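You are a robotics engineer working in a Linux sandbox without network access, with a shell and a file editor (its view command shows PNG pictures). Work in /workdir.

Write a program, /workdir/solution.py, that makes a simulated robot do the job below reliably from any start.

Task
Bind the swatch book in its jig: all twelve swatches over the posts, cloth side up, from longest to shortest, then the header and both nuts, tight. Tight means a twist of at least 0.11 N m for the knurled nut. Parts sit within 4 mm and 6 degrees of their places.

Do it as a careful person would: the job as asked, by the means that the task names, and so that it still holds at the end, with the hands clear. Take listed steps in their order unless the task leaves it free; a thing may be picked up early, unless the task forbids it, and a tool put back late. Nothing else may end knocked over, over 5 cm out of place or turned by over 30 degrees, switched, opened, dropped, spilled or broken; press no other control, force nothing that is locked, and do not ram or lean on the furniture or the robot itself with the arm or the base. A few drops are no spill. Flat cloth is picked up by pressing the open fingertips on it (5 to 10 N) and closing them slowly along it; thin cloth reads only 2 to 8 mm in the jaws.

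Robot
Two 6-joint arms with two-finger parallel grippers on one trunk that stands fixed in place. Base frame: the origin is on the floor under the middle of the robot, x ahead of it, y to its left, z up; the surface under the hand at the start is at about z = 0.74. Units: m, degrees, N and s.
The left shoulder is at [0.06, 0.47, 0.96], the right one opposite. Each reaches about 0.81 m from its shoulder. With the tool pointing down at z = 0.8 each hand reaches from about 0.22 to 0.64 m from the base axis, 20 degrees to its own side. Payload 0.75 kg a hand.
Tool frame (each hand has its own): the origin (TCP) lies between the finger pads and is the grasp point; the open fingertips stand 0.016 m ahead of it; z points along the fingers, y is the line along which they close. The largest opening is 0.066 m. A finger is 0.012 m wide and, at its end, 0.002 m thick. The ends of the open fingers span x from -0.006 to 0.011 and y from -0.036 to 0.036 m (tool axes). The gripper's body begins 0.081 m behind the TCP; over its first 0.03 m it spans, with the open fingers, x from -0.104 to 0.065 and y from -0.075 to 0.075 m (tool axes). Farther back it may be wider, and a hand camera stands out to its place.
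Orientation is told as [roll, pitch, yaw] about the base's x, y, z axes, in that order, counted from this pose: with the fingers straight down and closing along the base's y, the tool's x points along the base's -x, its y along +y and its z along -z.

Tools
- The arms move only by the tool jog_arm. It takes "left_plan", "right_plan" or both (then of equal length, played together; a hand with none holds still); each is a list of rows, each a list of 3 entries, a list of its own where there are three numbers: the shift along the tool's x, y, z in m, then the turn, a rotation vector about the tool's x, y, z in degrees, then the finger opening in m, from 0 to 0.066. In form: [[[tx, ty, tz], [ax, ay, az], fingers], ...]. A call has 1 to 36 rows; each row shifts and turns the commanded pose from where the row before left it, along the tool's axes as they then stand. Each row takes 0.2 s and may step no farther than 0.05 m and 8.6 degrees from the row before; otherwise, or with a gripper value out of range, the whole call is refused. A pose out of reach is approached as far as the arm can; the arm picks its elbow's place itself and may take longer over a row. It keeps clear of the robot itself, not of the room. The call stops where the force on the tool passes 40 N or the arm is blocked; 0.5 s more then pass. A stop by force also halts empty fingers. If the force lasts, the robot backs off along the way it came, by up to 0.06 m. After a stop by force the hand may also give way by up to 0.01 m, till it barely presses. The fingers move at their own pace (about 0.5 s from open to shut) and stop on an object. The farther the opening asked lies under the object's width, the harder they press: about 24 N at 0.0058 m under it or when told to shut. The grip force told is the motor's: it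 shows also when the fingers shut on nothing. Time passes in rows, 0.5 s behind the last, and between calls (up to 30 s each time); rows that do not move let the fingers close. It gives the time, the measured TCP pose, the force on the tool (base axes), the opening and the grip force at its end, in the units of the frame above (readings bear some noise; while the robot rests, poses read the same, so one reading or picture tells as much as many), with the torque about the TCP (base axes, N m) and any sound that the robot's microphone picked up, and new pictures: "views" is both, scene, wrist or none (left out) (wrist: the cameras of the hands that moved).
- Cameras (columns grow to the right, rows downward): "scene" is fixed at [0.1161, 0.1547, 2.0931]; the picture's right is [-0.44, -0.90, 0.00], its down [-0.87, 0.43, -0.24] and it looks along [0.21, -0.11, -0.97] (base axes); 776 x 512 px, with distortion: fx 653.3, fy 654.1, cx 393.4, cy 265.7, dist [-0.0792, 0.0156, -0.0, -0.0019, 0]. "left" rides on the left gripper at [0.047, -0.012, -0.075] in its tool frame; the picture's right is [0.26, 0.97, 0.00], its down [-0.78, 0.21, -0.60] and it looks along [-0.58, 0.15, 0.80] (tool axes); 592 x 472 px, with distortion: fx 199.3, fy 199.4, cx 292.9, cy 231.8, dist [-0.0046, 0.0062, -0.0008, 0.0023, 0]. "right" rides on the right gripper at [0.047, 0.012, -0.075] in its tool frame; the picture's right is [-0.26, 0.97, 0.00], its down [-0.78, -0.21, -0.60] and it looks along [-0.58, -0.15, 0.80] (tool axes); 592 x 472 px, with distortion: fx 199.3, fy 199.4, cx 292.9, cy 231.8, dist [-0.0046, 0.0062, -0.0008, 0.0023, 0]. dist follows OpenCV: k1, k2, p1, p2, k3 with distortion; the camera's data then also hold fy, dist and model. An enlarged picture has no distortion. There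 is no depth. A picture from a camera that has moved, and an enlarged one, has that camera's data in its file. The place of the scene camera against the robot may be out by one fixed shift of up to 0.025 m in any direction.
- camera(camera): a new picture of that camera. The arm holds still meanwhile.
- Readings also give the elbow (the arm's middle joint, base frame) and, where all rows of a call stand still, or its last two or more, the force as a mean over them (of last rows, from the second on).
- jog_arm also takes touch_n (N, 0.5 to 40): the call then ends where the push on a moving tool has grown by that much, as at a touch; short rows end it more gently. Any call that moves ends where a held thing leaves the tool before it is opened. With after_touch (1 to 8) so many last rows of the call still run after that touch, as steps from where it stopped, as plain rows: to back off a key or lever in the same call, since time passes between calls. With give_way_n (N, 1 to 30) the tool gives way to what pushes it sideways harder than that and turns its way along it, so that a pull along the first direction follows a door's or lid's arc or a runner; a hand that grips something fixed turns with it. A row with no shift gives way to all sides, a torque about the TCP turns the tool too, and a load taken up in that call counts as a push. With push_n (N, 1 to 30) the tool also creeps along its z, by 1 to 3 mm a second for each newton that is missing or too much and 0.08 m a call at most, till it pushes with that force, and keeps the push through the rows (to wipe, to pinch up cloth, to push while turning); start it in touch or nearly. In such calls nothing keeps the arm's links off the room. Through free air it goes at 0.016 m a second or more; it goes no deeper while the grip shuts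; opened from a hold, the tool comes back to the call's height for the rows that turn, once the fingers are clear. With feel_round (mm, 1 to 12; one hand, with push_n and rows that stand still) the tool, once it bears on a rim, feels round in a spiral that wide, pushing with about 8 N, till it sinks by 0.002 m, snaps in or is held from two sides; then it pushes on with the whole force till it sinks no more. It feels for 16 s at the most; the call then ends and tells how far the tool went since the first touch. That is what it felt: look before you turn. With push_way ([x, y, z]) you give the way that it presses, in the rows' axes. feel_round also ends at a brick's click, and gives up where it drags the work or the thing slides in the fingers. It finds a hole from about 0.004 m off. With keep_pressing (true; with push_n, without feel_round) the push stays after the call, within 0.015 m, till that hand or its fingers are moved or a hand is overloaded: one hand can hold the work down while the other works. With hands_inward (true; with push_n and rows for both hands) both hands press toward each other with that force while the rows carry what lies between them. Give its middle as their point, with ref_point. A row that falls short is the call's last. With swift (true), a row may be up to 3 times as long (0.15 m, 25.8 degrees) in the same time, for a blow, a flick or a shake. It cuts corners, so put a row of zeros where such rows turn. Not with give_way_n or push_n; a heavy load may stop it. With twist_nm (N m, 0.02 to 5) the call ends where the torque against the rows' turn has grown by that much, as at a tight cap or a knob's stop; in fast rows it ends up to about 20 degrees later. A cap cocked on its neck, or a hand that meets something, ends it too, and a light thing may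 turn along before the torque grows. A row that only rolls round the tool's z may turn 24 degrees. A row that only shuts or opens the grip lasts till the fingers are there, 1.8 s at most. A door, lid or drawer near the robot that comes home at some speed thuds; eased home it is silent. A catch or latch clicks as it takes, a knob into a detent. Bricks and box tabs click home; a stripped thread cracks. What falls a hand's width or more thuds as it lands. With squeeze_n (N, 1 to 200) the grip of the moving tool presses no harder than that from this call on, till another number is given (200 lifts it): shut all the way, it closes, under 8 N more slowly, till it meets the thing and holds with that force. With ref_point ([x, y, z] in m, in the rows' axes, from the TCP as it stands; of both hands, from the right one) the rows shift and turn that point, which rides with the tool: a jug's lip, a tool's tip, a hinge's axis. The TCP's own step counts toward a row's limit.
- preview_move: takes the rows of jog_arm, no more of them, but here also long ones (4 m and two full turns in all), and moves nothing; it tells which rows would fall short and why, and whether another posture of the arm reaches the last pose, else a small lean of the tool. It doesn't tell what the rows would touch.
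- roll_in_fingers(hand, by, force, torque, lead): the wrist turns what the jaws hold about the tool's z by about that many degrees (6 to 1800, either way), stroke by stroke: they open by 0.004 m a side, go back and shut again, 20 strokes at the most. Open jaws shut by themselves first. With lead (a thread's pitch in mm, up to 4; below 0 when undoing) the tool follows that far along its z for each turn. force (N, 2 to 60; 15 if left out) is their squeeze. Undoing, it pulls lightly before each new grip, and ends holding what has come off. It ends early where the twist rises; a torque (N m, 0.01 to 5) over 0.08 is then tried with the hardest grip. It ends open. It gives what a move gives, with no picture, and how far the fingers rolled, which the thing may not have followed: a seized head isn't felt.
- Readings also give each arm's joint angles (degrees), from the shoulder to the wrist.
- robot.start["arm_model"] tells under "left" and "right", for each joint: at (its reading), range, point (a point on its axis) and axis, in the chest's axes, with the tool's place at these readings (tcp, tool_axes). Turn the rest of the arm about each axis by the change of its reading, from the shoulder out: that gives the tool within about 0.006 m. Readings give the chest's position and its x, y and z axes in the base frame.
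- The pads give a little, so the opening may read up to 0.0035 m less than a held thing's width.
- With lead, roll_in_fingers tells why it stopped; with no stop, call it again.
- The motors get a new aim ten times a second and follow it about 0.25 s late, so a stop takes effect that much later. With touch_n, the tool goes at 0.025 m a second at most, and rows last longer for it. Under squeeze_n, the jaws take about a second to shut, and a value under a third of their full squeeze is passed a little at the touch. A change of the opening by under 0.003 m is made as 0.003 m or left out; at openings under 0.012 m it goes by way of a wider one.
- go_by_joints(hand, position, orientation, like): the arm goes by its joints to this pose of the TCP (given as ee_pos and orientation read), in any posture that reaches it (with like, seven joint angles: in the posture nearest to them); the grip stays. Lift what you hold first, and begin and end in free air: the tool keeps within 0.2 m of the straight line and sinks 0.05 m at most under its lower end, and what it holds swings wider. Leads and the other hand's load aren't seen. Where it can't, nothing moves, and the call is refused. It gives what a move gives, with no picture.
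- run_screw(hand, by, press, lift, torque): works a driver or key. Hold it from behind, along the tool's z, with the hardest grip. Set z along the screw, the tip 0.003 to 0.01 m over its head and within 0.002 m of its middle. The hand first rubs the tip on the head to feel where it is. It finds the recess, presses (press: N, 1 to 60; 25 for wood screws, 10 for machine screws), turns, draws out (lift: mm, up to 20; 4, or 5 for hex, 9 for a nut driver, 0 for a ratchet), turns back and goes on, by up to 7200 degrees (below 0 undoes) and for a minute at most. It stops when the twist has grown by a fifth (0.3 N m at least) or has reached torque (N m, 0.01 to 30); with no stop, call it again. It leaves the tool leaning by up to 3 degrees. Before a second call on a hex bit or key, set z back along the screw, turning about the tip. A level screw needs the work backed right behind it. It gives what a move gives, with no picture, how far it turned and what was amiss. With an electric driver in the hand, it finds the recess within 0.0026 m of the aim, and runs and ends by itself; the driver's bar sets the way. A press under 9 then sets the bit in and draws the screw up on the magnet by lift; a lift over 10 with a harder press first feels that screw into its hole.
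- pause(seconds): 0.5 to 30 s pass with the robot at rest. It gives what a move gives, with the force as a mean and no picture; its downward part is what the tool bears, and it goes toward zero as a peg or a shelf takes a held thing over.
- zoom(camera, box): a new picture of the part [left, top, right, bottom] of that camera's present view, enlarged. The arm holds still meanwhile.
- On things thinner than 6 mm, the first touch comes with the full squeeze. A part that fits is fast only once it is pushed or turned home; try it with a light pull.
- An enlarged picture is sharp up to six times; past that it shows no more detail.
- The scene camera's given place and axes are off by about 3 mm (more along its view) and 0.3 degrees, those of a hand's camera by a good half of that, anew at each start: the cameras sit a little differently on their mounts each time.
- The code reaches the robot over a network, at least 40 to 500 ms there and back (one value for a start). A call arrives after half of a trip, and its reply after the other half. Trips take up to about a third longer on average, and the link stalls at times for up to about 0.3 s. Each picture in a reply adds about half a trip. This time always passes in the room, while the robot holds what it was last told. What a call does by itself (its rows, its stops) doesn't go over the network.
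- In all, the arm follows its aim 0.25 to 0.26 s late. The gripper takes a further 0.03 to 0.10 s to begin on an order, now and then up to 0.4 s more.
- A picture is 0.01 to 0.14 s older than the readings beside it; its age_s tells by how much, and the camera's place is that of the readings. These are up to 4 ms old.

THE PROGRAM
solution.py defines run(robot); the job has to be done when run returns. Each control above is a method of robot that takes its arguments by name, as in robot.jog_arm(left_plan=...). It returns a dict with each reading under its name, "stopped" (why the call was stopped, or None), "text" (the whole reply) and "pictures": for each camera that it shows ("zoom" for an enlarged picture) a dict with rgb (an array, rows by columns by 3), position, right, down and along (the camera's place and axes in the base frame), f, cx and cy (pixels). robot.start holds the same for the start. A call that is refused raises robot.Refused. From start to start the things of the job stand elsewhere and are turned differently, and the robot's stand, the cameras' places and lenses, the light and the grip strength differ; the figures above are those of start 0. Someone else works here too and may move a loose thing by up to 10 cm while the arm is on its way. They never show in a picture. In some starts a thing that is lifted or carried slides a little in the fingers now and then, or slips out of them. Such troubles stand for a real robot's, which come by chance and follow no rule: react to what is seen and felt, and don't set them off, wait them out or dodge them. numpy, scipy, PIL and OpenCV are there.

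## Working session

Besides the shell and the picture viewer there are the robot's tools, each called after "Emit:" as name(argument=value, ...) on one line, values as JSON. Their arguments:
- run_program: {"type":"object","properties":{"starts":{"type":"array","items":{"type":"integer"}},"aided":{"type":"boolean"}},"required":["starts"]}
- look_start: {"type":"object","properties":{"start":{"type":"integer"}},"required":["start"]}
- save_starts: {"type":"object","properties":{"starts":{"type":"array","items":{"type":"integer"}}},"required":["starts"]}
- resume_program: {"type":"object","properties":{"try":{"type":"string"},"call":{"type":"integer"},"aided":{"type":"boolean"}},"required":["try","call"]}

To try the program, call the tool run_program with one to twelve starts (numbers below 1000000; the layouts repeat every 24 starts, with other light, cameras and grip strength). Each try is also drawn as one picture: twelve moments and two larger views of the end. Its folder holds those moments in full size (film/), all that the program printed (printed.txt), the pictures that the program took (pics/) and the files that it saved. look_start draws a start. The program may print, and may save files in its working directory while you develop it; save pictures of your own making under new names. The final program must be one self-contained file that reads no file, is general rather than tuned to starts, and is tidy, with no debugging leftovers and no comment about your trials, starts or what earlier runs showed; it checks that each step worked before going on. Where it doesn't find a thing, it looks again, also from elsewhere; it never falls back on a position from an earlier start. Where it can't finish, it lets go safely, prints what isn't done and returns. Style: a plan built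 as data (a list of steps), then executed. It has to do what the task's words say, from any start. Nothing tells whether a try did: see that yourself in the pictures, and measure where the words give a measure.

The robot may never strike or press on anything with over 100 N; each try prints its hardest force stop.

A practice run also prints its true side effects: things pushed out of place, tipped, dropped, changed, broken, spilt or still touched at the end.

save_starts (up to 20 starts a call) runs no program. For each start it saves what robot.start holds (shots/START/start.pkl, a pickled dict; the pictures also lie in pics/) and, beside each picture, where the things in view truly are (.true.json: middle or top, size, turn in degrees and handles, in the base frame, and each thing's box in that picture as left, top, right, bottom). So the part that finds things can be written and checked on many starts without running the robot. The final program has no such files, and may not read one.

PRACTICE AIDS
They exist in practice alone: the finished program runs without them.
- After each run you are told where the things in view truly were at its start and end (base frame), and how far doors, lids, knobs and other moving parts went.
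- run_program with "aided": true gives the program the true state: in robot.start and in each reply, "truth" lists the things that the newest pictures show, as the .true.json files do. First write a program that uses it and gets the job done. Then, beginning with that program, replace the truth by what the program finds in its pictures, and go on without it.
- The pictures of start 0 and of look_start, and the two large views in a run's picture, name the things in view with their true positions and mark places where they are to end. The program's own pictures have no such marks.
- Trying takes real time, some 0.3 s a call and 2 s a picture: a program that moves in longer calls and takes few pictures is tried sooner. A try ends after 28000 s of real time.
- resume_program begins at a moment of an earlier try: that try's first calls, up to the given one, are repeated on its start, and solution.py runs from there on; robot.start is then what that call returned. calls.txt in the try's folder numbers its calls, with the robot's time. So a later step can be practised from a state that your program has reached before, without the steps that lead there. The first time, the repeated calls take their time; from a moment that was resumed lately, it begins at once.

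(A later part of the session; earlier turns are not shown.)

Emit:
run_program(starts=[167,191,215,153,177,154,161,159,148,149,150,151], aided=true)

```text
start 167: the program ran to its end; ended at 1373 s after 930 calls; force stops 0; side effects: none; picture: runs/040_start167/film.png
truly, at the start (base frame, m): black swatch middle [0.431, -0.021, 0.756], turned -88.0 degrees; brown swatch middle [0.412, 0.453, 0.756], turned -93.0 degrees; red swatch middle [0.434, -0.109, 0.756], turned -88.0 degrees; orange swatch middle [0.408, 0.366, 0.756], turned -93.0 degrees; yellow swatch middle [0.437, -0.197, 0.756], turned -88.0 degrees; green swatch middle [0.403, 0.278, 0.756], turned -93.0 degrees; teal swatch middle [0.609, -0.104, 0.756], turned -88.0 degrees; blue swatch middle [0.583, 0.357, 0.756], turned -93.0 degrees; purple swatch middle [0.606, -0.016, 0.756], turned -88.0 degrees; pink swatch middle [0.611, -0.191, 0.756], turned -88.0 degrees; beige swatch middle [0.587, 0.445, 0.756], turned -93.0 degrees; white swatch middle [0.578, 0.269, 0.756], turned -93.0 degrees; book header middle [0.358, 0.148, 0.745], turned 76.0 degrees; knurled nut middle [0.559, 0.519, 0.748], turned 137.0 degrees; knurled nut middle [0.632, 0.049, 0.748], turned -135.0 degrees; swatch book back middle [0.502, 0.12, 0.791], turned -90.0 degrees
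truly, at the end (base frame, m): black swatch middle [0.504, 0.121, 0.757], turned -91.0 degrees; brown swatch middle [0.508, 0.12, 0.762], turned -91.0 degrees; red swatch middle [0.514, 0.12, 0.767], turned -91.0 degrees; orange swatch middle [0.519, 0.12, 0.772], turned -91.0 degrees; yellow swatch middle [0.524, 0.121, 0.777], turned -92.0 degrees; green swatch middle [0.529, 0.12, 0.782], turned -91.0 degrees; teal swatch middle [0.534, 0.121, 0.787], turned -92.0 degrees; blue swatch middle [0.539, 0.12, 0.792], turned -91.0 degrees; purple swatch middle [0.544, 0.12, 0.797], turned -91.0 degrees; pink swatch middle [0.548, 0.121, 0.802], turned -91.0 degrees; beige swatch middle [0.553, 0.119, 0.807], turned -91.0 degrees; white swatch middle [0.558, 0.12, 0.812], turned -91.0 degrees; book header middle [0.568, 0.12, 0.819], turned -92.0 degrees; knurled nut middle [0.578, 0.139, 0.832], turned 122.0 degrees; knurled nut middle [0.577, 0.099, 0.832], turned 154.0 degrees
The book is bound.
calls 930 time 1371.0

start 191: the program ran to its end; ended at 1573 s after 1040 calls; force stops 0; side effects: none; picture: runs/040_start191/film.png
truly, at the start (base frame, m): black swatch middle [0.431, -0.021, 0.756], turned -88.0 degrees; brown swatch middle [0.412, 0.453, 0.756], turned -93.0 degrees; red swatch middle [0.434, -0.109, 0.756], turned -88.0 degrees; orange swatch middle [0.408, 0.366, 0.756], turned -93.0 degrees; yellow swatch middle [0.437, -0.197, 0.756], turned -88.0 degrees; green swatch middle [0.403, 0.278, 0.756], turned -93.0 degrees; teal swatch middle [0.609, -0.104, 0.756], turned -88.0 degrees; blue swatch middle [0.583, 0.357, 0.756], turned -93.0 degrees; purple swatch middle [0.606, -0.016, 0.756], turned -88.0 degrees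; pink swatch middle [0.611, -0.191, 0.756], turned -88.0 degrees; beige swatch middle [0.587, 0.445, 0.756], turned -93.0 degrees; white swatch middle [0.578, 0.269, 0.756], turned -93.0 degrees; book header middle [0.358, 0.148, 0.745], turned 76.0 degrees; knurled nut middle [0.559, 0.519, 0.748], turned 137.0 degrees; knurled nut middle [0.632, 0.049, 0.748], turned -135.0 degrees; swatch book back middle [0.502, 0.12, 0.791], turned -90.0 degrees
truly, at the end (base frame, m): black swatch middle [0.504, 0.121, 0.757], turned -91.0 degrees; brown swatch middle [0.51, 0.121, 0.762], turned -91.0 degrees; red swatch middle [0.515, 0.12, 0.767], turned -90.0 degrees; orange swatch middle [0.52, 0.12, 0.772], turned -91.0 degrees; yellow swatch middle [0.525, 0.121, 0.777], turned -92.0 degrees; green swatch middle [0.53, 0.119, 0.782], turned -91.0 degrees; teal swatch middle [0.535, 0.12, 0.787], turned -90.0 degrees; blue swatch middle [0.54, 0.12, 0.792], turned -90.0 degrees; purple swatch middle [0.545, 0.119, 0.797], turned -90.0 degrees; pink swatch middle [0.55, 0.119, 0.802], turned -90.0 degrees; beige swatch middle [0.555, 0.119, 0.807], turned -90.0 degrees; white swatch middle [0.559, 0.12, 0.812], turned -91.0 degrees; book header middle [0.569, 0.12, 0.819], turned -91.0 degrees; knurled nut middle [0.579, 0.139, 0.832], turned 110.0 degrees; knurled nut middle [0.579, 0.099, 0.832], turned 175.0 degrees
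The book is bound.
calls 1040 time 1571.1

start 215: the program ran to its end; ended at 1832 s after 1142 calls; force stops 0; side effects: none; picture: runs/040_start215/film.png
truly, at the start (base frame, m): black swatch middle [0.431, -0.021, 0.756], turned -88.0 degrees; brown swatch middle [0.412, 0.454, 0.756], turned -93.0 degrees; red swatch middle [0.434, -0.109, 0.756], turned -88.0 degrees; orange swatch middle [0.408, 0.366, 0.756], turned -93.0 degrees; yellow swatch middle [0.437, -0.197, 0.756], turned -88.0 degrees; green swatch middle [0.403, 0.278, 0.756], turned -93.0 degrees; teal swatch middle [0.609, -0.103, 0.756], turned -88.0 degrees; blue swatch middle [0.583, 0.357, 0.756], turned -93.0 degrees; purple swatch middle [0.606, -0.015, 0.756], turned -88.0 degrees; pink swatch middle [0.612, -0.191, 0.756], turned -88.0 degrees; beige swatch middle [0.587, 0.445, 0.756], turned -93.0 degrees; white swatch middle [0.578, 0.269, 0.756], turned -93.0 degrees; book header middle [0.358, 0.148, 0.745], turned 76.0 degrees; knurled nut middle [0.559, 0.519, 0.748], turned 137.0 degrees; knurled nut middle [0.632, 0.049, 0.748], turned -135.0 degrees; ribbed board middle [0.495, 0.361, 0.747], turned -93.0 degrees
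truly, at the end (base frame, m): black swatch middle [0.505, 0.117, 0.757], turned -88.0 degrees; brown swatch middle [0.51, 0.12, 0.762], turned -90.0 degrees; red swatch middle [0.515, 0.119, 0.767], turned -90.0 degrees; orange swatch middle [0.52, 0.119, 0.772], turned -90.0 degrees; yellow swatch middle [0.524, 0.12, 0.777], turned -90.0 degrees; green swatch middle [0.53, 0.119, 0.782], turned -90.0 degrees; teal swatch middle [0.535, 0.119, 0.787], turned -90.0 degrees; blue swatch middle [0.54, 0.12, 0.792], turned -90.0 degrees; purple swatch middle [0.545, 0.12, 0.797], turned -90.0 degrees; pink swatch middle [0.55, 0.12, 0.802], turned -90.0 degrees; beige swatch middle [0.555, 0.12, 0.807], turned -90.0 degrees; white swatch middle [0.559, 0.121, 0.812], turned -92.0 degrees; book header middle [0.569, 0.12, 0.819], turned -91.0 degrees; knurled nut middle [0.579, 0.139, 0.832], turned 114.0 degrees; knurled nut middle [0.578, 0.099, 0.832], turned 139.0 degrees
Trouble with the step 'put swatch 4 over the posts': swatch 4 sits too far askew in the fingers
The book is bound.
calls 1142 time 1829.4

start 153: the program ran to its end; ended at 2096 s after 1155 calls; force stops 0; side effects: none; picture: runs/040_start153/film.png
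truly, at the start (base frame, m): black swatch middle [0.471, -0.07, 0.756], turned -78.0 degrees; brown swatch middle [0.419, 0.395, 0.756], turned -85.0 degrees; red swatch middle [0.489, -0.157, 0.756], turned -78.0 degrees; orange swatch middle [0.427, 0.308, 0.756], turned -85.0 degrees; yellow swatch middle [0.507, -0.243, 0.756], turned -78.0 degrees; green swatch middle [0.434, 0.22, 0.756], turned -85.0 degrees; teal swatch middle [0.661, -0.122, 0.756], turned -78.0 degrees; blue swatch middle [0.601, 0.322, 0.756], turned -85.0 degrees; purple swatch middle [0.643, -0.035, 0.756], turned -78.0 degrees; pink swatch middle [0.678, -0.208, 0.756], turned -78.0 degrees; beige swatch middle [0.594, 0.41, 0.756], turned -85.0 degrees; white swatch middle [0.609, 0.235, 0.756], turned -85.0 degrees; book header middle [0.343, 0.13, 0.745], turned 117.0 degrees; knurled nut middle [0.685, 0.161, 0.748], turned 55.0 degrees; knurled nut middle [0.638, 0.074, 0.748], turned -107.0 degrees; swatch book back middle [0.502, 0.07, 0.791], turned -90.0 degrees
truly, at the end (base frame, m): black swatch middle [0.503, 0.071, 0.757], turned -91.0 degrees; brown swatch middle [0.508, 0.07, 0.762], turned -91.0 degrees; red swatch middle [0.514, 0.07, 0.767], turned -91.0 degrees; orange swatch middle [0.518, 0.07, 0.772], turned -91.0 degrees; yellow swatch middle [0.523, 0.07, 0.777], turned -91.0 degrees; green swatch middle [0.529, 0.07, 0.782], turned -91.0 degrees; teal swatch middle [0.534, 0.069, 0.787], turned -91.0 degrees; blue swatch middle [0.538, 0.07, 0.792], turned -91.0 degrees; purple swatch middle [0.543, 0.07, 0.797], turned -92.0 degrees; pink swatch middle [0.549, 0.07, 0.802], turned -90.0 degrees; beige swatch middle [0.554, 0.069, 0.807], turned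 -90.0 degrees; white swatch middle [0.558, 0.07, 0.812], turned -91.0 degrees; book header middle [0.568, 0.069, 0.819], turned -91.0 degrees; knurled nut middle [0.578, 0.089, 0.832], turned 60.0 degrees; knurled nut middle [0.577, 0.049, 0.832], turned -28.0 degrees
Trouble with the step 'put swatch 3 over the posts': swatch 3 sits too far askew in the fingers
Trouble with the step 'put swatch 10 over the posts': stopped in row 1 (left hand): the held thing left the tool; the commanded pose is now the measured one
Trouble with the step 'put the header over the posts': the header is not where it was
The book is bound.
calls 1155 time 2091.3

start 177: the program ran to its end; ended at 592 s after 379 calls; force stops 0; side effects: none; picture: runs/040_start177/film.png
truly, at the start (base frame, m): black swatch middle [0.471, -0.07, 0.756], turned -78.0 degrees; brown swatch middle [0.419, 0.395, 0.756], turned -85.0 degrees; red swatch middle [0.489, -0.157, 0.756], turned -78.0 degrees; orange swatch middle [0.427, 0.308, 0.756], turned -85.0 degrees; yellow swatch middle [0.507, -0.243, 0.756], turned -78.0 degrees; green swatch middle [0.434, 0.22, 0.756], turned -85.0 degrees; teal swatch middle [0.661, -0.122, 0.756], turned -78.0 degrees; blue swatch middle [0.601, 0.322, 0.756], turned -85.0 degrees; purple swatch middle [0.643, -0.035, 0.756], turned -78.0 degrees; pink swatch middle [0.678, -0.208, 0.756], turned -78.0 degrees; beige swatch middle [0.594, 0.41, 0.756], turned -85.0 degrees; white swatch middle [0.609, 0.235, 0.756], turned -85.0 degrees; book header middle [0.343, 0.13, 0.745], turned 117.0 degrees; knurled nut middle [0.685, 0.161, 0.748], turned 55.0 degrees; knurled nut middle [0.638, 0.074, 0.748], turned -107.0 degrees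; swatch book back middle [0.502, 0.07, 0.791], turned -90.0 degrees
truly, at the end (base frame, m): black swatch middle [0.505, 0.069, 0.757], turned -90.0 degrees; brown swatch middle [0.509, 0.069, 0.762], turned -90.0 degrees; red swatch middle [0.515, 0.068, 0.767], turned -90.0 degrees; orange swatch middle [0.52, 0.069, 0.772], turned -90.0 degrees; yellow swatch middle [0.525, 0.069, 0.777], turned -90.0 degrees; green swatch middle [0.531, 0.07, 0.782], turned -90.0 degrees; teal swatch middle [0.324, -0.019, 0.742], turned 1.0 degrees; blue swatch middle [0.601, 0.322, 0.756], turned -85.0 degrees; purple swatch middle [0.644, -0.035, 0.756], turned -78.0 degrees; pink swatch middle [0.679, -0.208, 0.756], turned -78.0 degrees; beige swatch middle [0.594, 0.41, 0.756], turned -85.0 degrees; white swatch middle [0.609, 0.235, 0.756], turned -85.0 degrees; book header middle [0.343, 0.13, 0.745], turned 117.0 degrees; knurled nut middle [0.685, 0.161, 0.748], turned 55.0 degrees; knurled nut middle [0.362, -0.146, 0.748], turned -128.0 degrees
Trouble with the step 'put swatch 7 over the posts': swatch 7 is not where it was
Trouble with the step 'put swatch 7 over the posts': no hand can bring swatch 7 to the posts
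Trouble with the step 'put swatch 7 over the posts': no hand can bring swatch 7 to the posts
Trouble with the step 'put swatch 7 over the posts': no hand can bring swatch 7 to the posts
Trouble with the step 'put swatch 7 over the posts': no hand can bring swatch 7 to the posts
Not done: put swatch 7 over the posts; put swatch 8 over the posts; put swatch 9 over the posts; put swatch 10 over the posts; put swatch 11 over the posts; put swatch 12 over the posts; put the header over the posts; screw the left nut down; tighten the left nut; screw the right nut down; tighten the right nut; retighten the left nut; retighten the right nut; check the book
calls 379 time 590.7

start 154: the program ran to its end; ended at 1929 s after 1092 calls; force stops 0; side effects: none; picture: runs/040_start154/film.png
truly, at the start (base frame, m): black swatch middle [0.407, -0.072, 0.756], turned -80.0 degrees; brown swatch middle [0.402, 0.383, 0.756], turned -76.0 degrees; red swatch middle [0.422, -0.158, 0.756], turned -80.0 degrees; orange swatch middle [0.422, 0.297, 0.756], turned -76.0 degrees; yellow swatch middle [0.437, -0.245, 0.756], turned -80.0 degrees; green swatch middle [0.443, 0.212, 0.756], turned -76.0 degrees; teal swatch middle [0.595, -0.129, 0.756], turned -80.0 degrees; blue swatch middle [0.592, 0.338, 0.756], turned -76.0 degrees; purple swatch middle [0.58, -0.042, 0.756], turned -80.0 degrees; pink swatch middle [0.61, -0.215, 0.756], turned -80.0 degrees; beige swatch middle [0.572, 0.424, 0.756], turned -76.0 degrees; white swatch middle [0.613, 0.253, 0.756], turned -76.0 degrees; book header middle [0.36, 0.113, 0.745], turned -110.0 degrees; knurled nut middle [0.625, 0.085, 0.748], turned 139.0 degrees; knurled nut middle [0.724, -0.189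, 0.748], turned -106.0 degrees; swatch book back middle [0.502, 0.07, 0.791], turned -90.0 degrees
truly, at the end (base frame, m): black swatch middle [0.505, 0.068, 0.757], turned -89.0 degrees; brown swatch middle [0.51, 0.071, 0.762], turned -91.0 degrees; red swatch middle [0.515, 0.069, 0.767], turned -90.0 degrees; orange swatch middle [0.52, 0.069, 0.772], turned -89.0 degrees; yellow swatch middle [0.525, 0.069, 0.777], turned -89.0 degrees; green swatch middle [0.53, 0.069, 0.782], turned -90.0 degrees; teal swatch middle [0.534, 0.069, 0.787], turned -90.0 degrees; blue swatch middle [0.539, 0.069, 0.792], turned -90.0 degrees; purple swatch middle [0.545, 0.068, 0.797], turned -89.0 degrees; pink swatch middle [0.55, 0.069, 0.802], turned -89.0 degrees; beige swatch middle [0.555, 0.07, 0.807], turned -89.0 degrees; white swatch middle [0.56, 0.069, 0.812], turned -90.0 degrees; book header middle [0.57, 0.07, 0.819], turned -92.0 degrees; knurled nut middle [0.625, 0.085, 0.748], turned 139.0 degrees; knurled nut middle [0.579, 0.049, 0.832], turned 27.0 degrees
Trouble with the step 'put swatch 1 over the posts': swatch 1 is not to be seen in the fingers
Trouble with the step 'put swatch 1 over the posts': swatch 1 is not to be seen in the fingers
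Trouble with the step 'put swatch 1 over the posts': swatch 1 is not to be seen in the fingers
Trouble with the step 'screw the left nut down': no hand can bring the left nut to the posts
Trouble with the step 'screw the left nut down': no hand can bring the left nut to the posts
Trouble with the step 'screw the left nut down': no hand can bring the left nut to the posts
Trouble with the step 'screw the left nut down': no hand can bring the left nut to the posts
Trouble with the step 'screw the left nut down': no hand can bring the left nut to the posts
Trouble with the step 'tighten the left nut': no hand can bring the left nut to the posts
Trouble with the step 'tighten the left nut': no hand can bring the left nut to the posts
Trouble with the step 'tighten the left nut': no hand can bring the left nut to the posts
Trouble with the step 'tighten the left nut': no hand can bring the left nut to the posts
Trouble with the step 'tighten the left nut': no hand can bring the left nut to the posts
Trouble with the step 'retighten the left nut': no hand can bring the left nut to the posts
Trouble with the step 'retighten the left nut': no hand can bring the left nut to the posts
Trouble with the step 'retighten the left nut': no hand can bring the left nut to the posts
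Trouble with the step 'retighten the left nut': no hand can bring the left nut to the posts
Trouble with the step 'retighten the left nut': no hand can bring the left nut to the posts
Not done: screw the left nut down; tighten the left nut; retighten the left nut
calls 1092 time 1923.6

start 161: the program ran to its end; ended at 1803 s after 972 calls; force stops 0; side effects: none; picture: runs/040_start161/film.png
truly, at the start (base frame, m): black swatch middle [0.424, -0.063, 0.756], turned -72.0 degrees; brown swatch middle [0.401, 0.441, 0.756], turned -77.0 degrees; red swatch middle [0.451, -0.147, 0.756], turned -72.0 degrees; orange swatch middle [0.422, 0.355, 0.756], turned -77.0 degrees; yellow swatch middle [0.479, -0.231, 0.756], turned -72.0 degrees; green swatch middle [0.442, 0.269, 0.756], turned -77.0 degrees; teal swatch middle [0.617, -0.092, 0.756], turned -72.0 degrees; blue swatch middle [0.592, 0.395, 0.756], turned -77.0 degrees; purple swatch middle [0.59, -0.009, 0.756], turned -72.0 degrees; pink swatch middle [0.645, -0.176, 0.756], turned -72.0 degrees; beige swatch middle [0.572, 0.481, 0.756], turned -77.0 degrees; white swatch middle [0.612, 0.309, 0.756], turned -77.0 degrees; book header middle [0.657, 0.172, 0.745], turned -110.0 degrees; knurled nut middle [0.679, 0.091, 0.748], turned 4.0 degrees; knurled nut middle [0.58, 0.198, 0.748], turned -42.0 degrees; swatch book back middle [0.502, 0.12, 0.791], turned -90.0 degrees
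truly, at the end (base frame, m): black swatch middle [0.504, 0.121, 0.757], turned -91.0 degrees; brown swatch middle [0.509, 0.121, 0.762], turned -91.0 degrees; red swatch middle [0.514, 0.121, 0.767], turned -91.0 degrees; orange swatch middle [0.52, 0.12, 0.772], turned -90.0 degrees; yellow swatch middle [0.524, 0.121, 0.777], turned -91.0 degrees; green swatch middle [0.529, 0.121, 0.782], turned -91.0 degrees; teal swatch middle [0.534, 0.121, 0.787], turned -91.0 degrees; blue swatch middle [0.539, 0.121, 0.792], turned -91.0 degrees; purple swatch middle [0.545, 0.121, 0.797], turned -90.0 degrees; pink swatch middle [0.549, 0.121, 0.802], turned -91.0 degrees; beige swatch middle [0.554, 0.121, 0.807], turned -91.0 degrees; white swatch middle [0.559, 0.121, 0.812], turned -91.0 degrees; book header middle [0.569, 0.121, 0.819], turned -91.0 degrees; knurled nut middle [0.578, 0.141, 0.832], turned 77.0 degrees; knurled nut middle [0.578, 0.101, 0.832], turned -15.0 degrees
Trouble with the step 'put swatch 5 over the posts': stopped in row 13 (left hand): the held thing left the tool; the commanded pose is now the measured one
The book is bound.
calls 972 time 1797.8

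start 159: the program ran to its end; ended at 1577 s after 942 calls; force stops 0; side effects: none; picture: runs/040_start159/film.png
truly, at the start (base frame, m): black swatch middle [0.413, -0.019, 0.756], turned -109.0 degrees; brown swatch middle [0.403, 0.432, 0.756], turned -85.0 degrees; red swatch middle [0.385, -0.103, 0.756], turned -109.0 degrees; orange swatch middle [0.41, 0.345, 0.756], turned -85.0 degrees; yellow swatch middle [0.356, -0.186, 0.756], turned -109.0 degrees; green swatch middle [0.418, 0.257, 0.756], turned -85.0 degrees; teal swatch middle [0.55, -0.159, 0.756], turned -109.0 degrees; blue swatch middle [0.584, 0.36, 0.756], turned -85.0 degrees; purple swatch middle [0.578, -0.075, 0.756], turned -109.0 degrees; pink swatch middle [0.522, -0.242, 0.756], turned -109.0 degrees; beige swatch middle [0.577, 0.447, 0.756], turned -85.0 degrees; white swatch middle [0.592, 0.272, 0.756], turned -85.0 degrees; book header middle [0.303, 0.19, 0.745], turned 144.0 degrees; knurled nut middle [0.598, 0.059, 0.748], turned -85.0 degrees; knurled nut middle [0.559, 0.189, 0.748], turned 29.0 degrees; swatch book back middle [0.452, 0.12, 0.791], turned -90.0 degrees
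truly, at the end (base frame, m): black swatch middle [0.454, 0.12, 0.757], turned -91.0 degrees; brown swatch middle [0.459, 0.121, 0.762], turned -91.0 degrees; red swatch middle [0.465, 0.12, 0.767], turned -91.0 degrees; orange swatch middle [0.469, 0.121, 0.772], turned -91.0 degrees; yellow swatch middle [0.474, 0.12, 0.777], turned -90.0 degrees; green swatch middle [0.48, 0.12, 0.782], turned -91.0 degrees; teal swatch middle [0.484, 0.12, 0.787], turned -91.0 degrees; blue swatch middle [0.489, 0.12, 0.792], turned -91.0 degrees; purple swatch middle [0.494, 0.12, 0.797], turned -91.0 degrees; pink swatch middle [0.5, 0.121, 0.802], turned -91.0 degrees; beige swatch middle [0.504, 0.121, 0.807], turned -91.0 degrees; white swatch middle [0.509, 0.121, 0.812], turned -92.0 degrees; book header middle [0.519, 0.12, 0.819], turned -93.0 degrees; knurled nut middle [0.528, 0.099, 0.832], turned -63.0 degrees; knurled nut middle [0.528, 0.139, 0.832], turned 78.0 degrees
The book is bound.
calls 942 time 1573.4

start 148: the program ran to its end; ended at 1455 s after 935 calls; force stops 0; side effects: none; picture: runs/040_start148/film.png
truly, at the start (base frame, m): black swatch middle [0.334, -0.014, 0.756], turned -83.0 degrees; brown swatch middle [0.333, 0.451, 0.756], turned -87.0 degrees; red swatch middle [0.346, -0.101, 0.756], turned -83.0 degrees; orange swatch middle [0.337, 0.363, 0.756], turned -87.0 degrees; yellow swatch middle [0.357, -0.188, 0.756], turned -83.0 degrees; green swatch middle [0.342, 0.275, 0.756], turned -87.0 degrees; teal swatch middle [0.519, -0.078, 0.756], turned -83.0 degrees; blue swatch middle [0.512, 0.372, 0.756], turned -87.0 degrees; purple swatch middle [0.508, 0.009, 0.756], turned -83.0 degrees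; pink swatch middle [0.531, -0.166, 0.756], turned -83.0 degrees; beige swatch middle [0.508, 0.46, 0.756], turned -87.0 degrees; white swatch middle [0.517, 0.284, 0.756], turned -87.0 degrees; book header middle [0.241, 0.098, 0.745], turned -47.0 degrees; knurled nut middle [0.607, -0.039, 0.748], turned -112.0 degrees; knurled nut middle [0.56, 0.098, 0.748], turned -177.0 degrees; swatch book back middle [0.402, 0.12, 0.791], turned -90.0 degrees
truly, at the end (base frame, m): black swatch middle [0.403, 0.121, 0.757], turned -91.0 degrees; brown swatch middle [0.408, 0.121, 0.762], turned -91.0 degrees; red swatch middle [0.413, 0.121, 0.767], turned -91.0 degrees; orange swatch middle [0.418, 0.121, 0.772], turned -91.0 degrees; yellow swatch middle [0.423, 0.121, 0.777], turned -91.0 degrees; green swatch middle [0.429, 0.12, 0.782], turned -91.0 degrees; teal swatch middle [0.433, 0.121, 0.787], turned -92.0 degrees; blue swatch middle [0.438, 0.121, 0.792], turned -91.0 degrees; purple swatch middle [0.444, 0.121, 0.797], turned -91.0 degrees; pink swatch middle [0.448, 0.121, 0.802], turned -92.0 degrees; beige swatch middle [0.453, 0.121, 0.807], turned -92.0 degrees; white swatch middle [0.458, 0.121, 0.812], turned -93.0 degrees; book header middle [0.468, 0.121, 0.819], turned -92.0 degrees; knurled nut middle [0.477, 0.1, 0.832], turned -125.0 degrees; knurled nut middle [0.478, 0.14, 0.832], turned -141.0 degrees; swatch book back middle [0.401, 0.12, 0.791], turned -90.0 degrees
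Trouble with the step 'screw the right nut down': the right nut is not where it was
The book is bound.
calls 935 time 1451.6

start 149: the program ran to its end; ended at 1318 s after 848 calls; force stops 0; side effects: none; picture: runs/040_start149/film.png
truly, at the start (base frame, m): black swatch middle [0.395, -0.122, 0.756], turned -93.0 degrees; brown swatch middle [0.35, 0.339, 0.756], turned -76.0 degrees; red swatch middle [0.391, -0.21, 0.756], turned -93.0 degrees; orange swatch middle [0.371, 0.253, 0.756], turned -76.0 degrees; yellow swatch middle [0.387, -0.298, 0.756], turned -93.0 degrees; green swatch middle [0.391, 0.168, 0.756], turned -76.0 degrees; teal swatch middle [0.566, -0.218, 0.756], turned -93.0 degrees; blue swatch middle [0.54, 0.295, 0.756], turned -76.0 degrees; purple swatch middle [0.57, -0.13, 0.756], turned -93.0 degrees; pink swatch middle [0.562, -0.306, 0.756], turned -93.0 degrees; beige swatch middle [0.52, 0.38, 0.756], turned -76.0 degrees; white swatch middle [0.561, 0.209, 0.756], turned -76.0 degrees; book header middle [0.309, 0.069, 0.745], turned 103.0 degrees; knurled nut middle [0.647, -0.117, 0.748], turned -154.0 degrees; knurled nut middle [0.627, 0.12, 0.748], turned 97.0 degrees; ribbed board middle [0.479, -0.214, 0.747], turned -93.0 degrees
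truly, at the end (base frame, m): black swatch middle [0.454, 0.021, 0.757], turned -90.0 degrees; brown swatch middle [0.459, 0.022, 0.762], turned -92.0 degrees; red swatch middle [0.464, 0.022, 0.767], turned -92.0 degrees; orange swatch middle [0.469, 0.021, 0.772], turned -91.0 degrees; yellow swatch middle [0.474, 0.023, 0.777], turned -93.0 degrees; green swatch middle [0.479, 0.019, 0.782], turned -90.0 degrees; teal swatch middle [0.484, 0.02, 0.787], turned -90.0 degrees; blue swatch middle [0.489, 0.019, 0.792], turned -90.0 degrees; purple swatch middle [0.494, 0.02, 0.797], turned -90.0 degrees; pink swatch middle [0.498, 0.02, 0.802], turned -91.0 degrees; beige swatch middle [0.504, 0.02, 0.807], turned -91.0 degrees; white swatch middle [0.508, 0.02, 0.812], turned -91.0 degrees; book header middle [0.518, 0.02, 0.819], turned -91.0 degrees; knurled nut middle [0.527, -0.001, 0.832], turned -113.0 degrees; knurled nut middle [0.528, 0.039, 0.832], turned 100.0 degrees
The book is bound.
calls 848 time 1315.9

start 150: the program ran to its end; ended at 1568 s after 942 calls; force stops 0; side effects: none; picture: runs/040_start150/film.png
truly, at the start (base frame, m): black swatch middle [0.372, -0.071, 0.756], turned -100.0 degrees; brown swatch middle [0.365, 0.39, 0.756], turned -75.0 degrees; red swatch middle [0.357, -0.158, 0.756], turned -100.0 degrees; orange swatch middle [0.388, 0.305, 0.756], turned -75.0 degrees; yellow swatch middle [0.341, -0.244, 0.756], turned -100.0 degrees; green swatch middle [0.411, 0.22, 0.756], turned -75.0 degrees; teal swatch middle [0.529, -0.188, 0.756], turned -100.0 degrees; blue swatch middle [0.557, 0.35, 0.756], turned -75.0 degrees; purple swatch middle [0.544, -0.102, 0.756], turned -100.0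 degrees; pink swatch middle [0.513, -0.275, 0.756], turned -100.0 degrees; beige swatch middle [0.534, 0.435, 0.756], turned -75.0 degrees; white swatch middle [0.58, 0.265, 0.756], turned -75.0 degrees; book header middle [0.303, 0.038, 0.745], turned 132.0 degrees; knurled nut middle [0.574, 0.019, 0.748], turned -156.0 degrees; knurled nut middle [0.613, 0.037, 0.748], turned 49.0 degrees; swatch book back middle [0.452, 0.07, 0.791], turned -90.0 degrees
truly, at the end (base frame, m): black swatch middle [0.453, 0.072, 0.757], turned -91.0 degrees; brown swatch middle [0.458, 0.072, 0.762], turned -92.0 degrees; red swatch middle [0.464, 0.07, 0.767], turned -91.0 degrees; orange swatch middle [0.468, 0.072, 0.772], turned -92.0 degrees; yellow swatch middle [0.473, 0.072, 0.777], turned -92.0 degrees; green swatch middle [0.478, 0.07, 0.782], turned -92.0 degrees; teal swatch middle [0.483, 0.071, 0.787], turned -92.0 degrees; blue swatch middle [0.488, 0.071, 0.792], turned -92.0 degrees; purple swatch middle [0.493, 0.071, 0.797], turned -92.0 degrees; pink swatch middle [0.498, 0.071, 0.802], turned -92.0 degrees; beige swatch middle [0.503, 0.07, 0.807], turned -92.0 degrees; white swatch middle [0.508, 0.07, 0.812], turned -91.0 degrees; book header middle [0.518, 0.07, 0.819], turned -91.0 degrees; knurled nut middle [0.527, 0.049, 0.832], turned -159.0 degrees; knurled nut middle [0.528, 0.089, 0.832], turned 55.0 degrees
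The book is bound.
calls 942 time 1564.4

start 151: the program ran to its end; ended at 1674 s after 924 calls; force stops 0; side effects: none; picture: runs/040_start151/film.png
truly, at the start (base frame, m): black swatch middle [0.373, -0.095, 0.756], turned -102.0 degrees; brown swatch middle [0.342, 0.332, 0.756], turned -84.0 degrees; red swatch middle [0.355, -0.181, 0.756], turned -102.0 degrees; orange swatch middle [0.351, 0.244, 0.756], turned -84.0 degrees; yellow swatch middle [0.336, -0.267, 0.756], turned -102.0 degrees; green swatch middle [0.36, 0.157, 0.756], turned -84.0 degrees; teal swatch middle [0.526, -0.218, 0.756], turned -102.0 degrees; blue swatch middle [0.525, 0.262, 0.756], turned -84.0 degrees; purple swatch middle [0.544, -0.132, 0.756], turned -102.0 degrees; pink swatch middle [0.507, -0.304, 0.756], turned -102.0 degrees; beige swatch middle [0.516, 0.35, 0.756], turned -84.0 degrees; white swatch middle [0.534, 0.175, 0.756], turned -84.0 degrees; book header middle [0.294, 0.011, 0.745], turned 99.0 degrees; knurled nut middle [0.669, 0.357, 0.748], turned 85.0 degrees; knurled nut middle [0.662, -0.212, 0.748], turned -111.0 degrees; swatch book back middle [0.452, 0.02, 0.791], turned -90.0 degrees
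truly, at the end (base frame, m): black swatch middle [0.454, 0.021, 0.757], turned -91.0 degrees; brown swatch middle [0.459, 0.022, 0.762], turned -92.0 degrees; red swatch middle [0.465, 0.022, 0.767], turned -92.0 degrees; orange swatch middle [0.469, 0.021, 0.772], turned -92.0 degrees; yellow swatch middle [0.475, 0.021, 0.777], turned -91.0 degrees; green swatch middle [0.48, 0.021, 0.782], turned -91.0 degrees; teal swatch middle [0.484, 0.02, 0.787], turned -91.0 degrees; blue swatch middle [0.489, 0.021, 0.792], turned -92.0 degrees; purple swatch middle [0.495, 0.021, 0.797], turned -91.0 degrees; pink swatch middle [0.499, 0.021, 0.802], turned -92.0 degrees; beige swatch middle [0.504, 0.021, 0.807], turned -92.0 degrees; white swatch middle [0.509, 0.02, 0.812], turned -92.0 degrees; book header middle [0.519, 0.02, 0.819], turned -92.0 degrees; knurled nut middle [0.528, 0.039, 0.832], turned 66.0 degrees; knurled nut middle [0.528, -0.001, 0.832], turned -87.0 degrees
Trouble with the step 'put the header over the posts': the header is not where it was
The book is bound.
calls 924 time 1668.7
```

```bash
cd /workdir; ls; wc -l src/*.py; ls runs | tail -15
```

```text
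__pycache__
dev
pics
runs
shots
solution.py
src
start0
   119 src/a_geometry.py
   205 src/b_view.py
   327 src/c_arm.py
   345 src/d_parts.py
   335 src/e_survey.py
   103 src/f_calibrate.py
   317 src/g_route.py
   313 src/h_carry.py
   157 src/i_nuts.py
   184 src/j_job.py
  2405 total
039_start145
039_start146
039_start147
040_start148
040_start149
040_start150
040_start151
040_start153
040_start154
040_start159
040_start161
040_start167
040_start177
040_start191
040_start215
```

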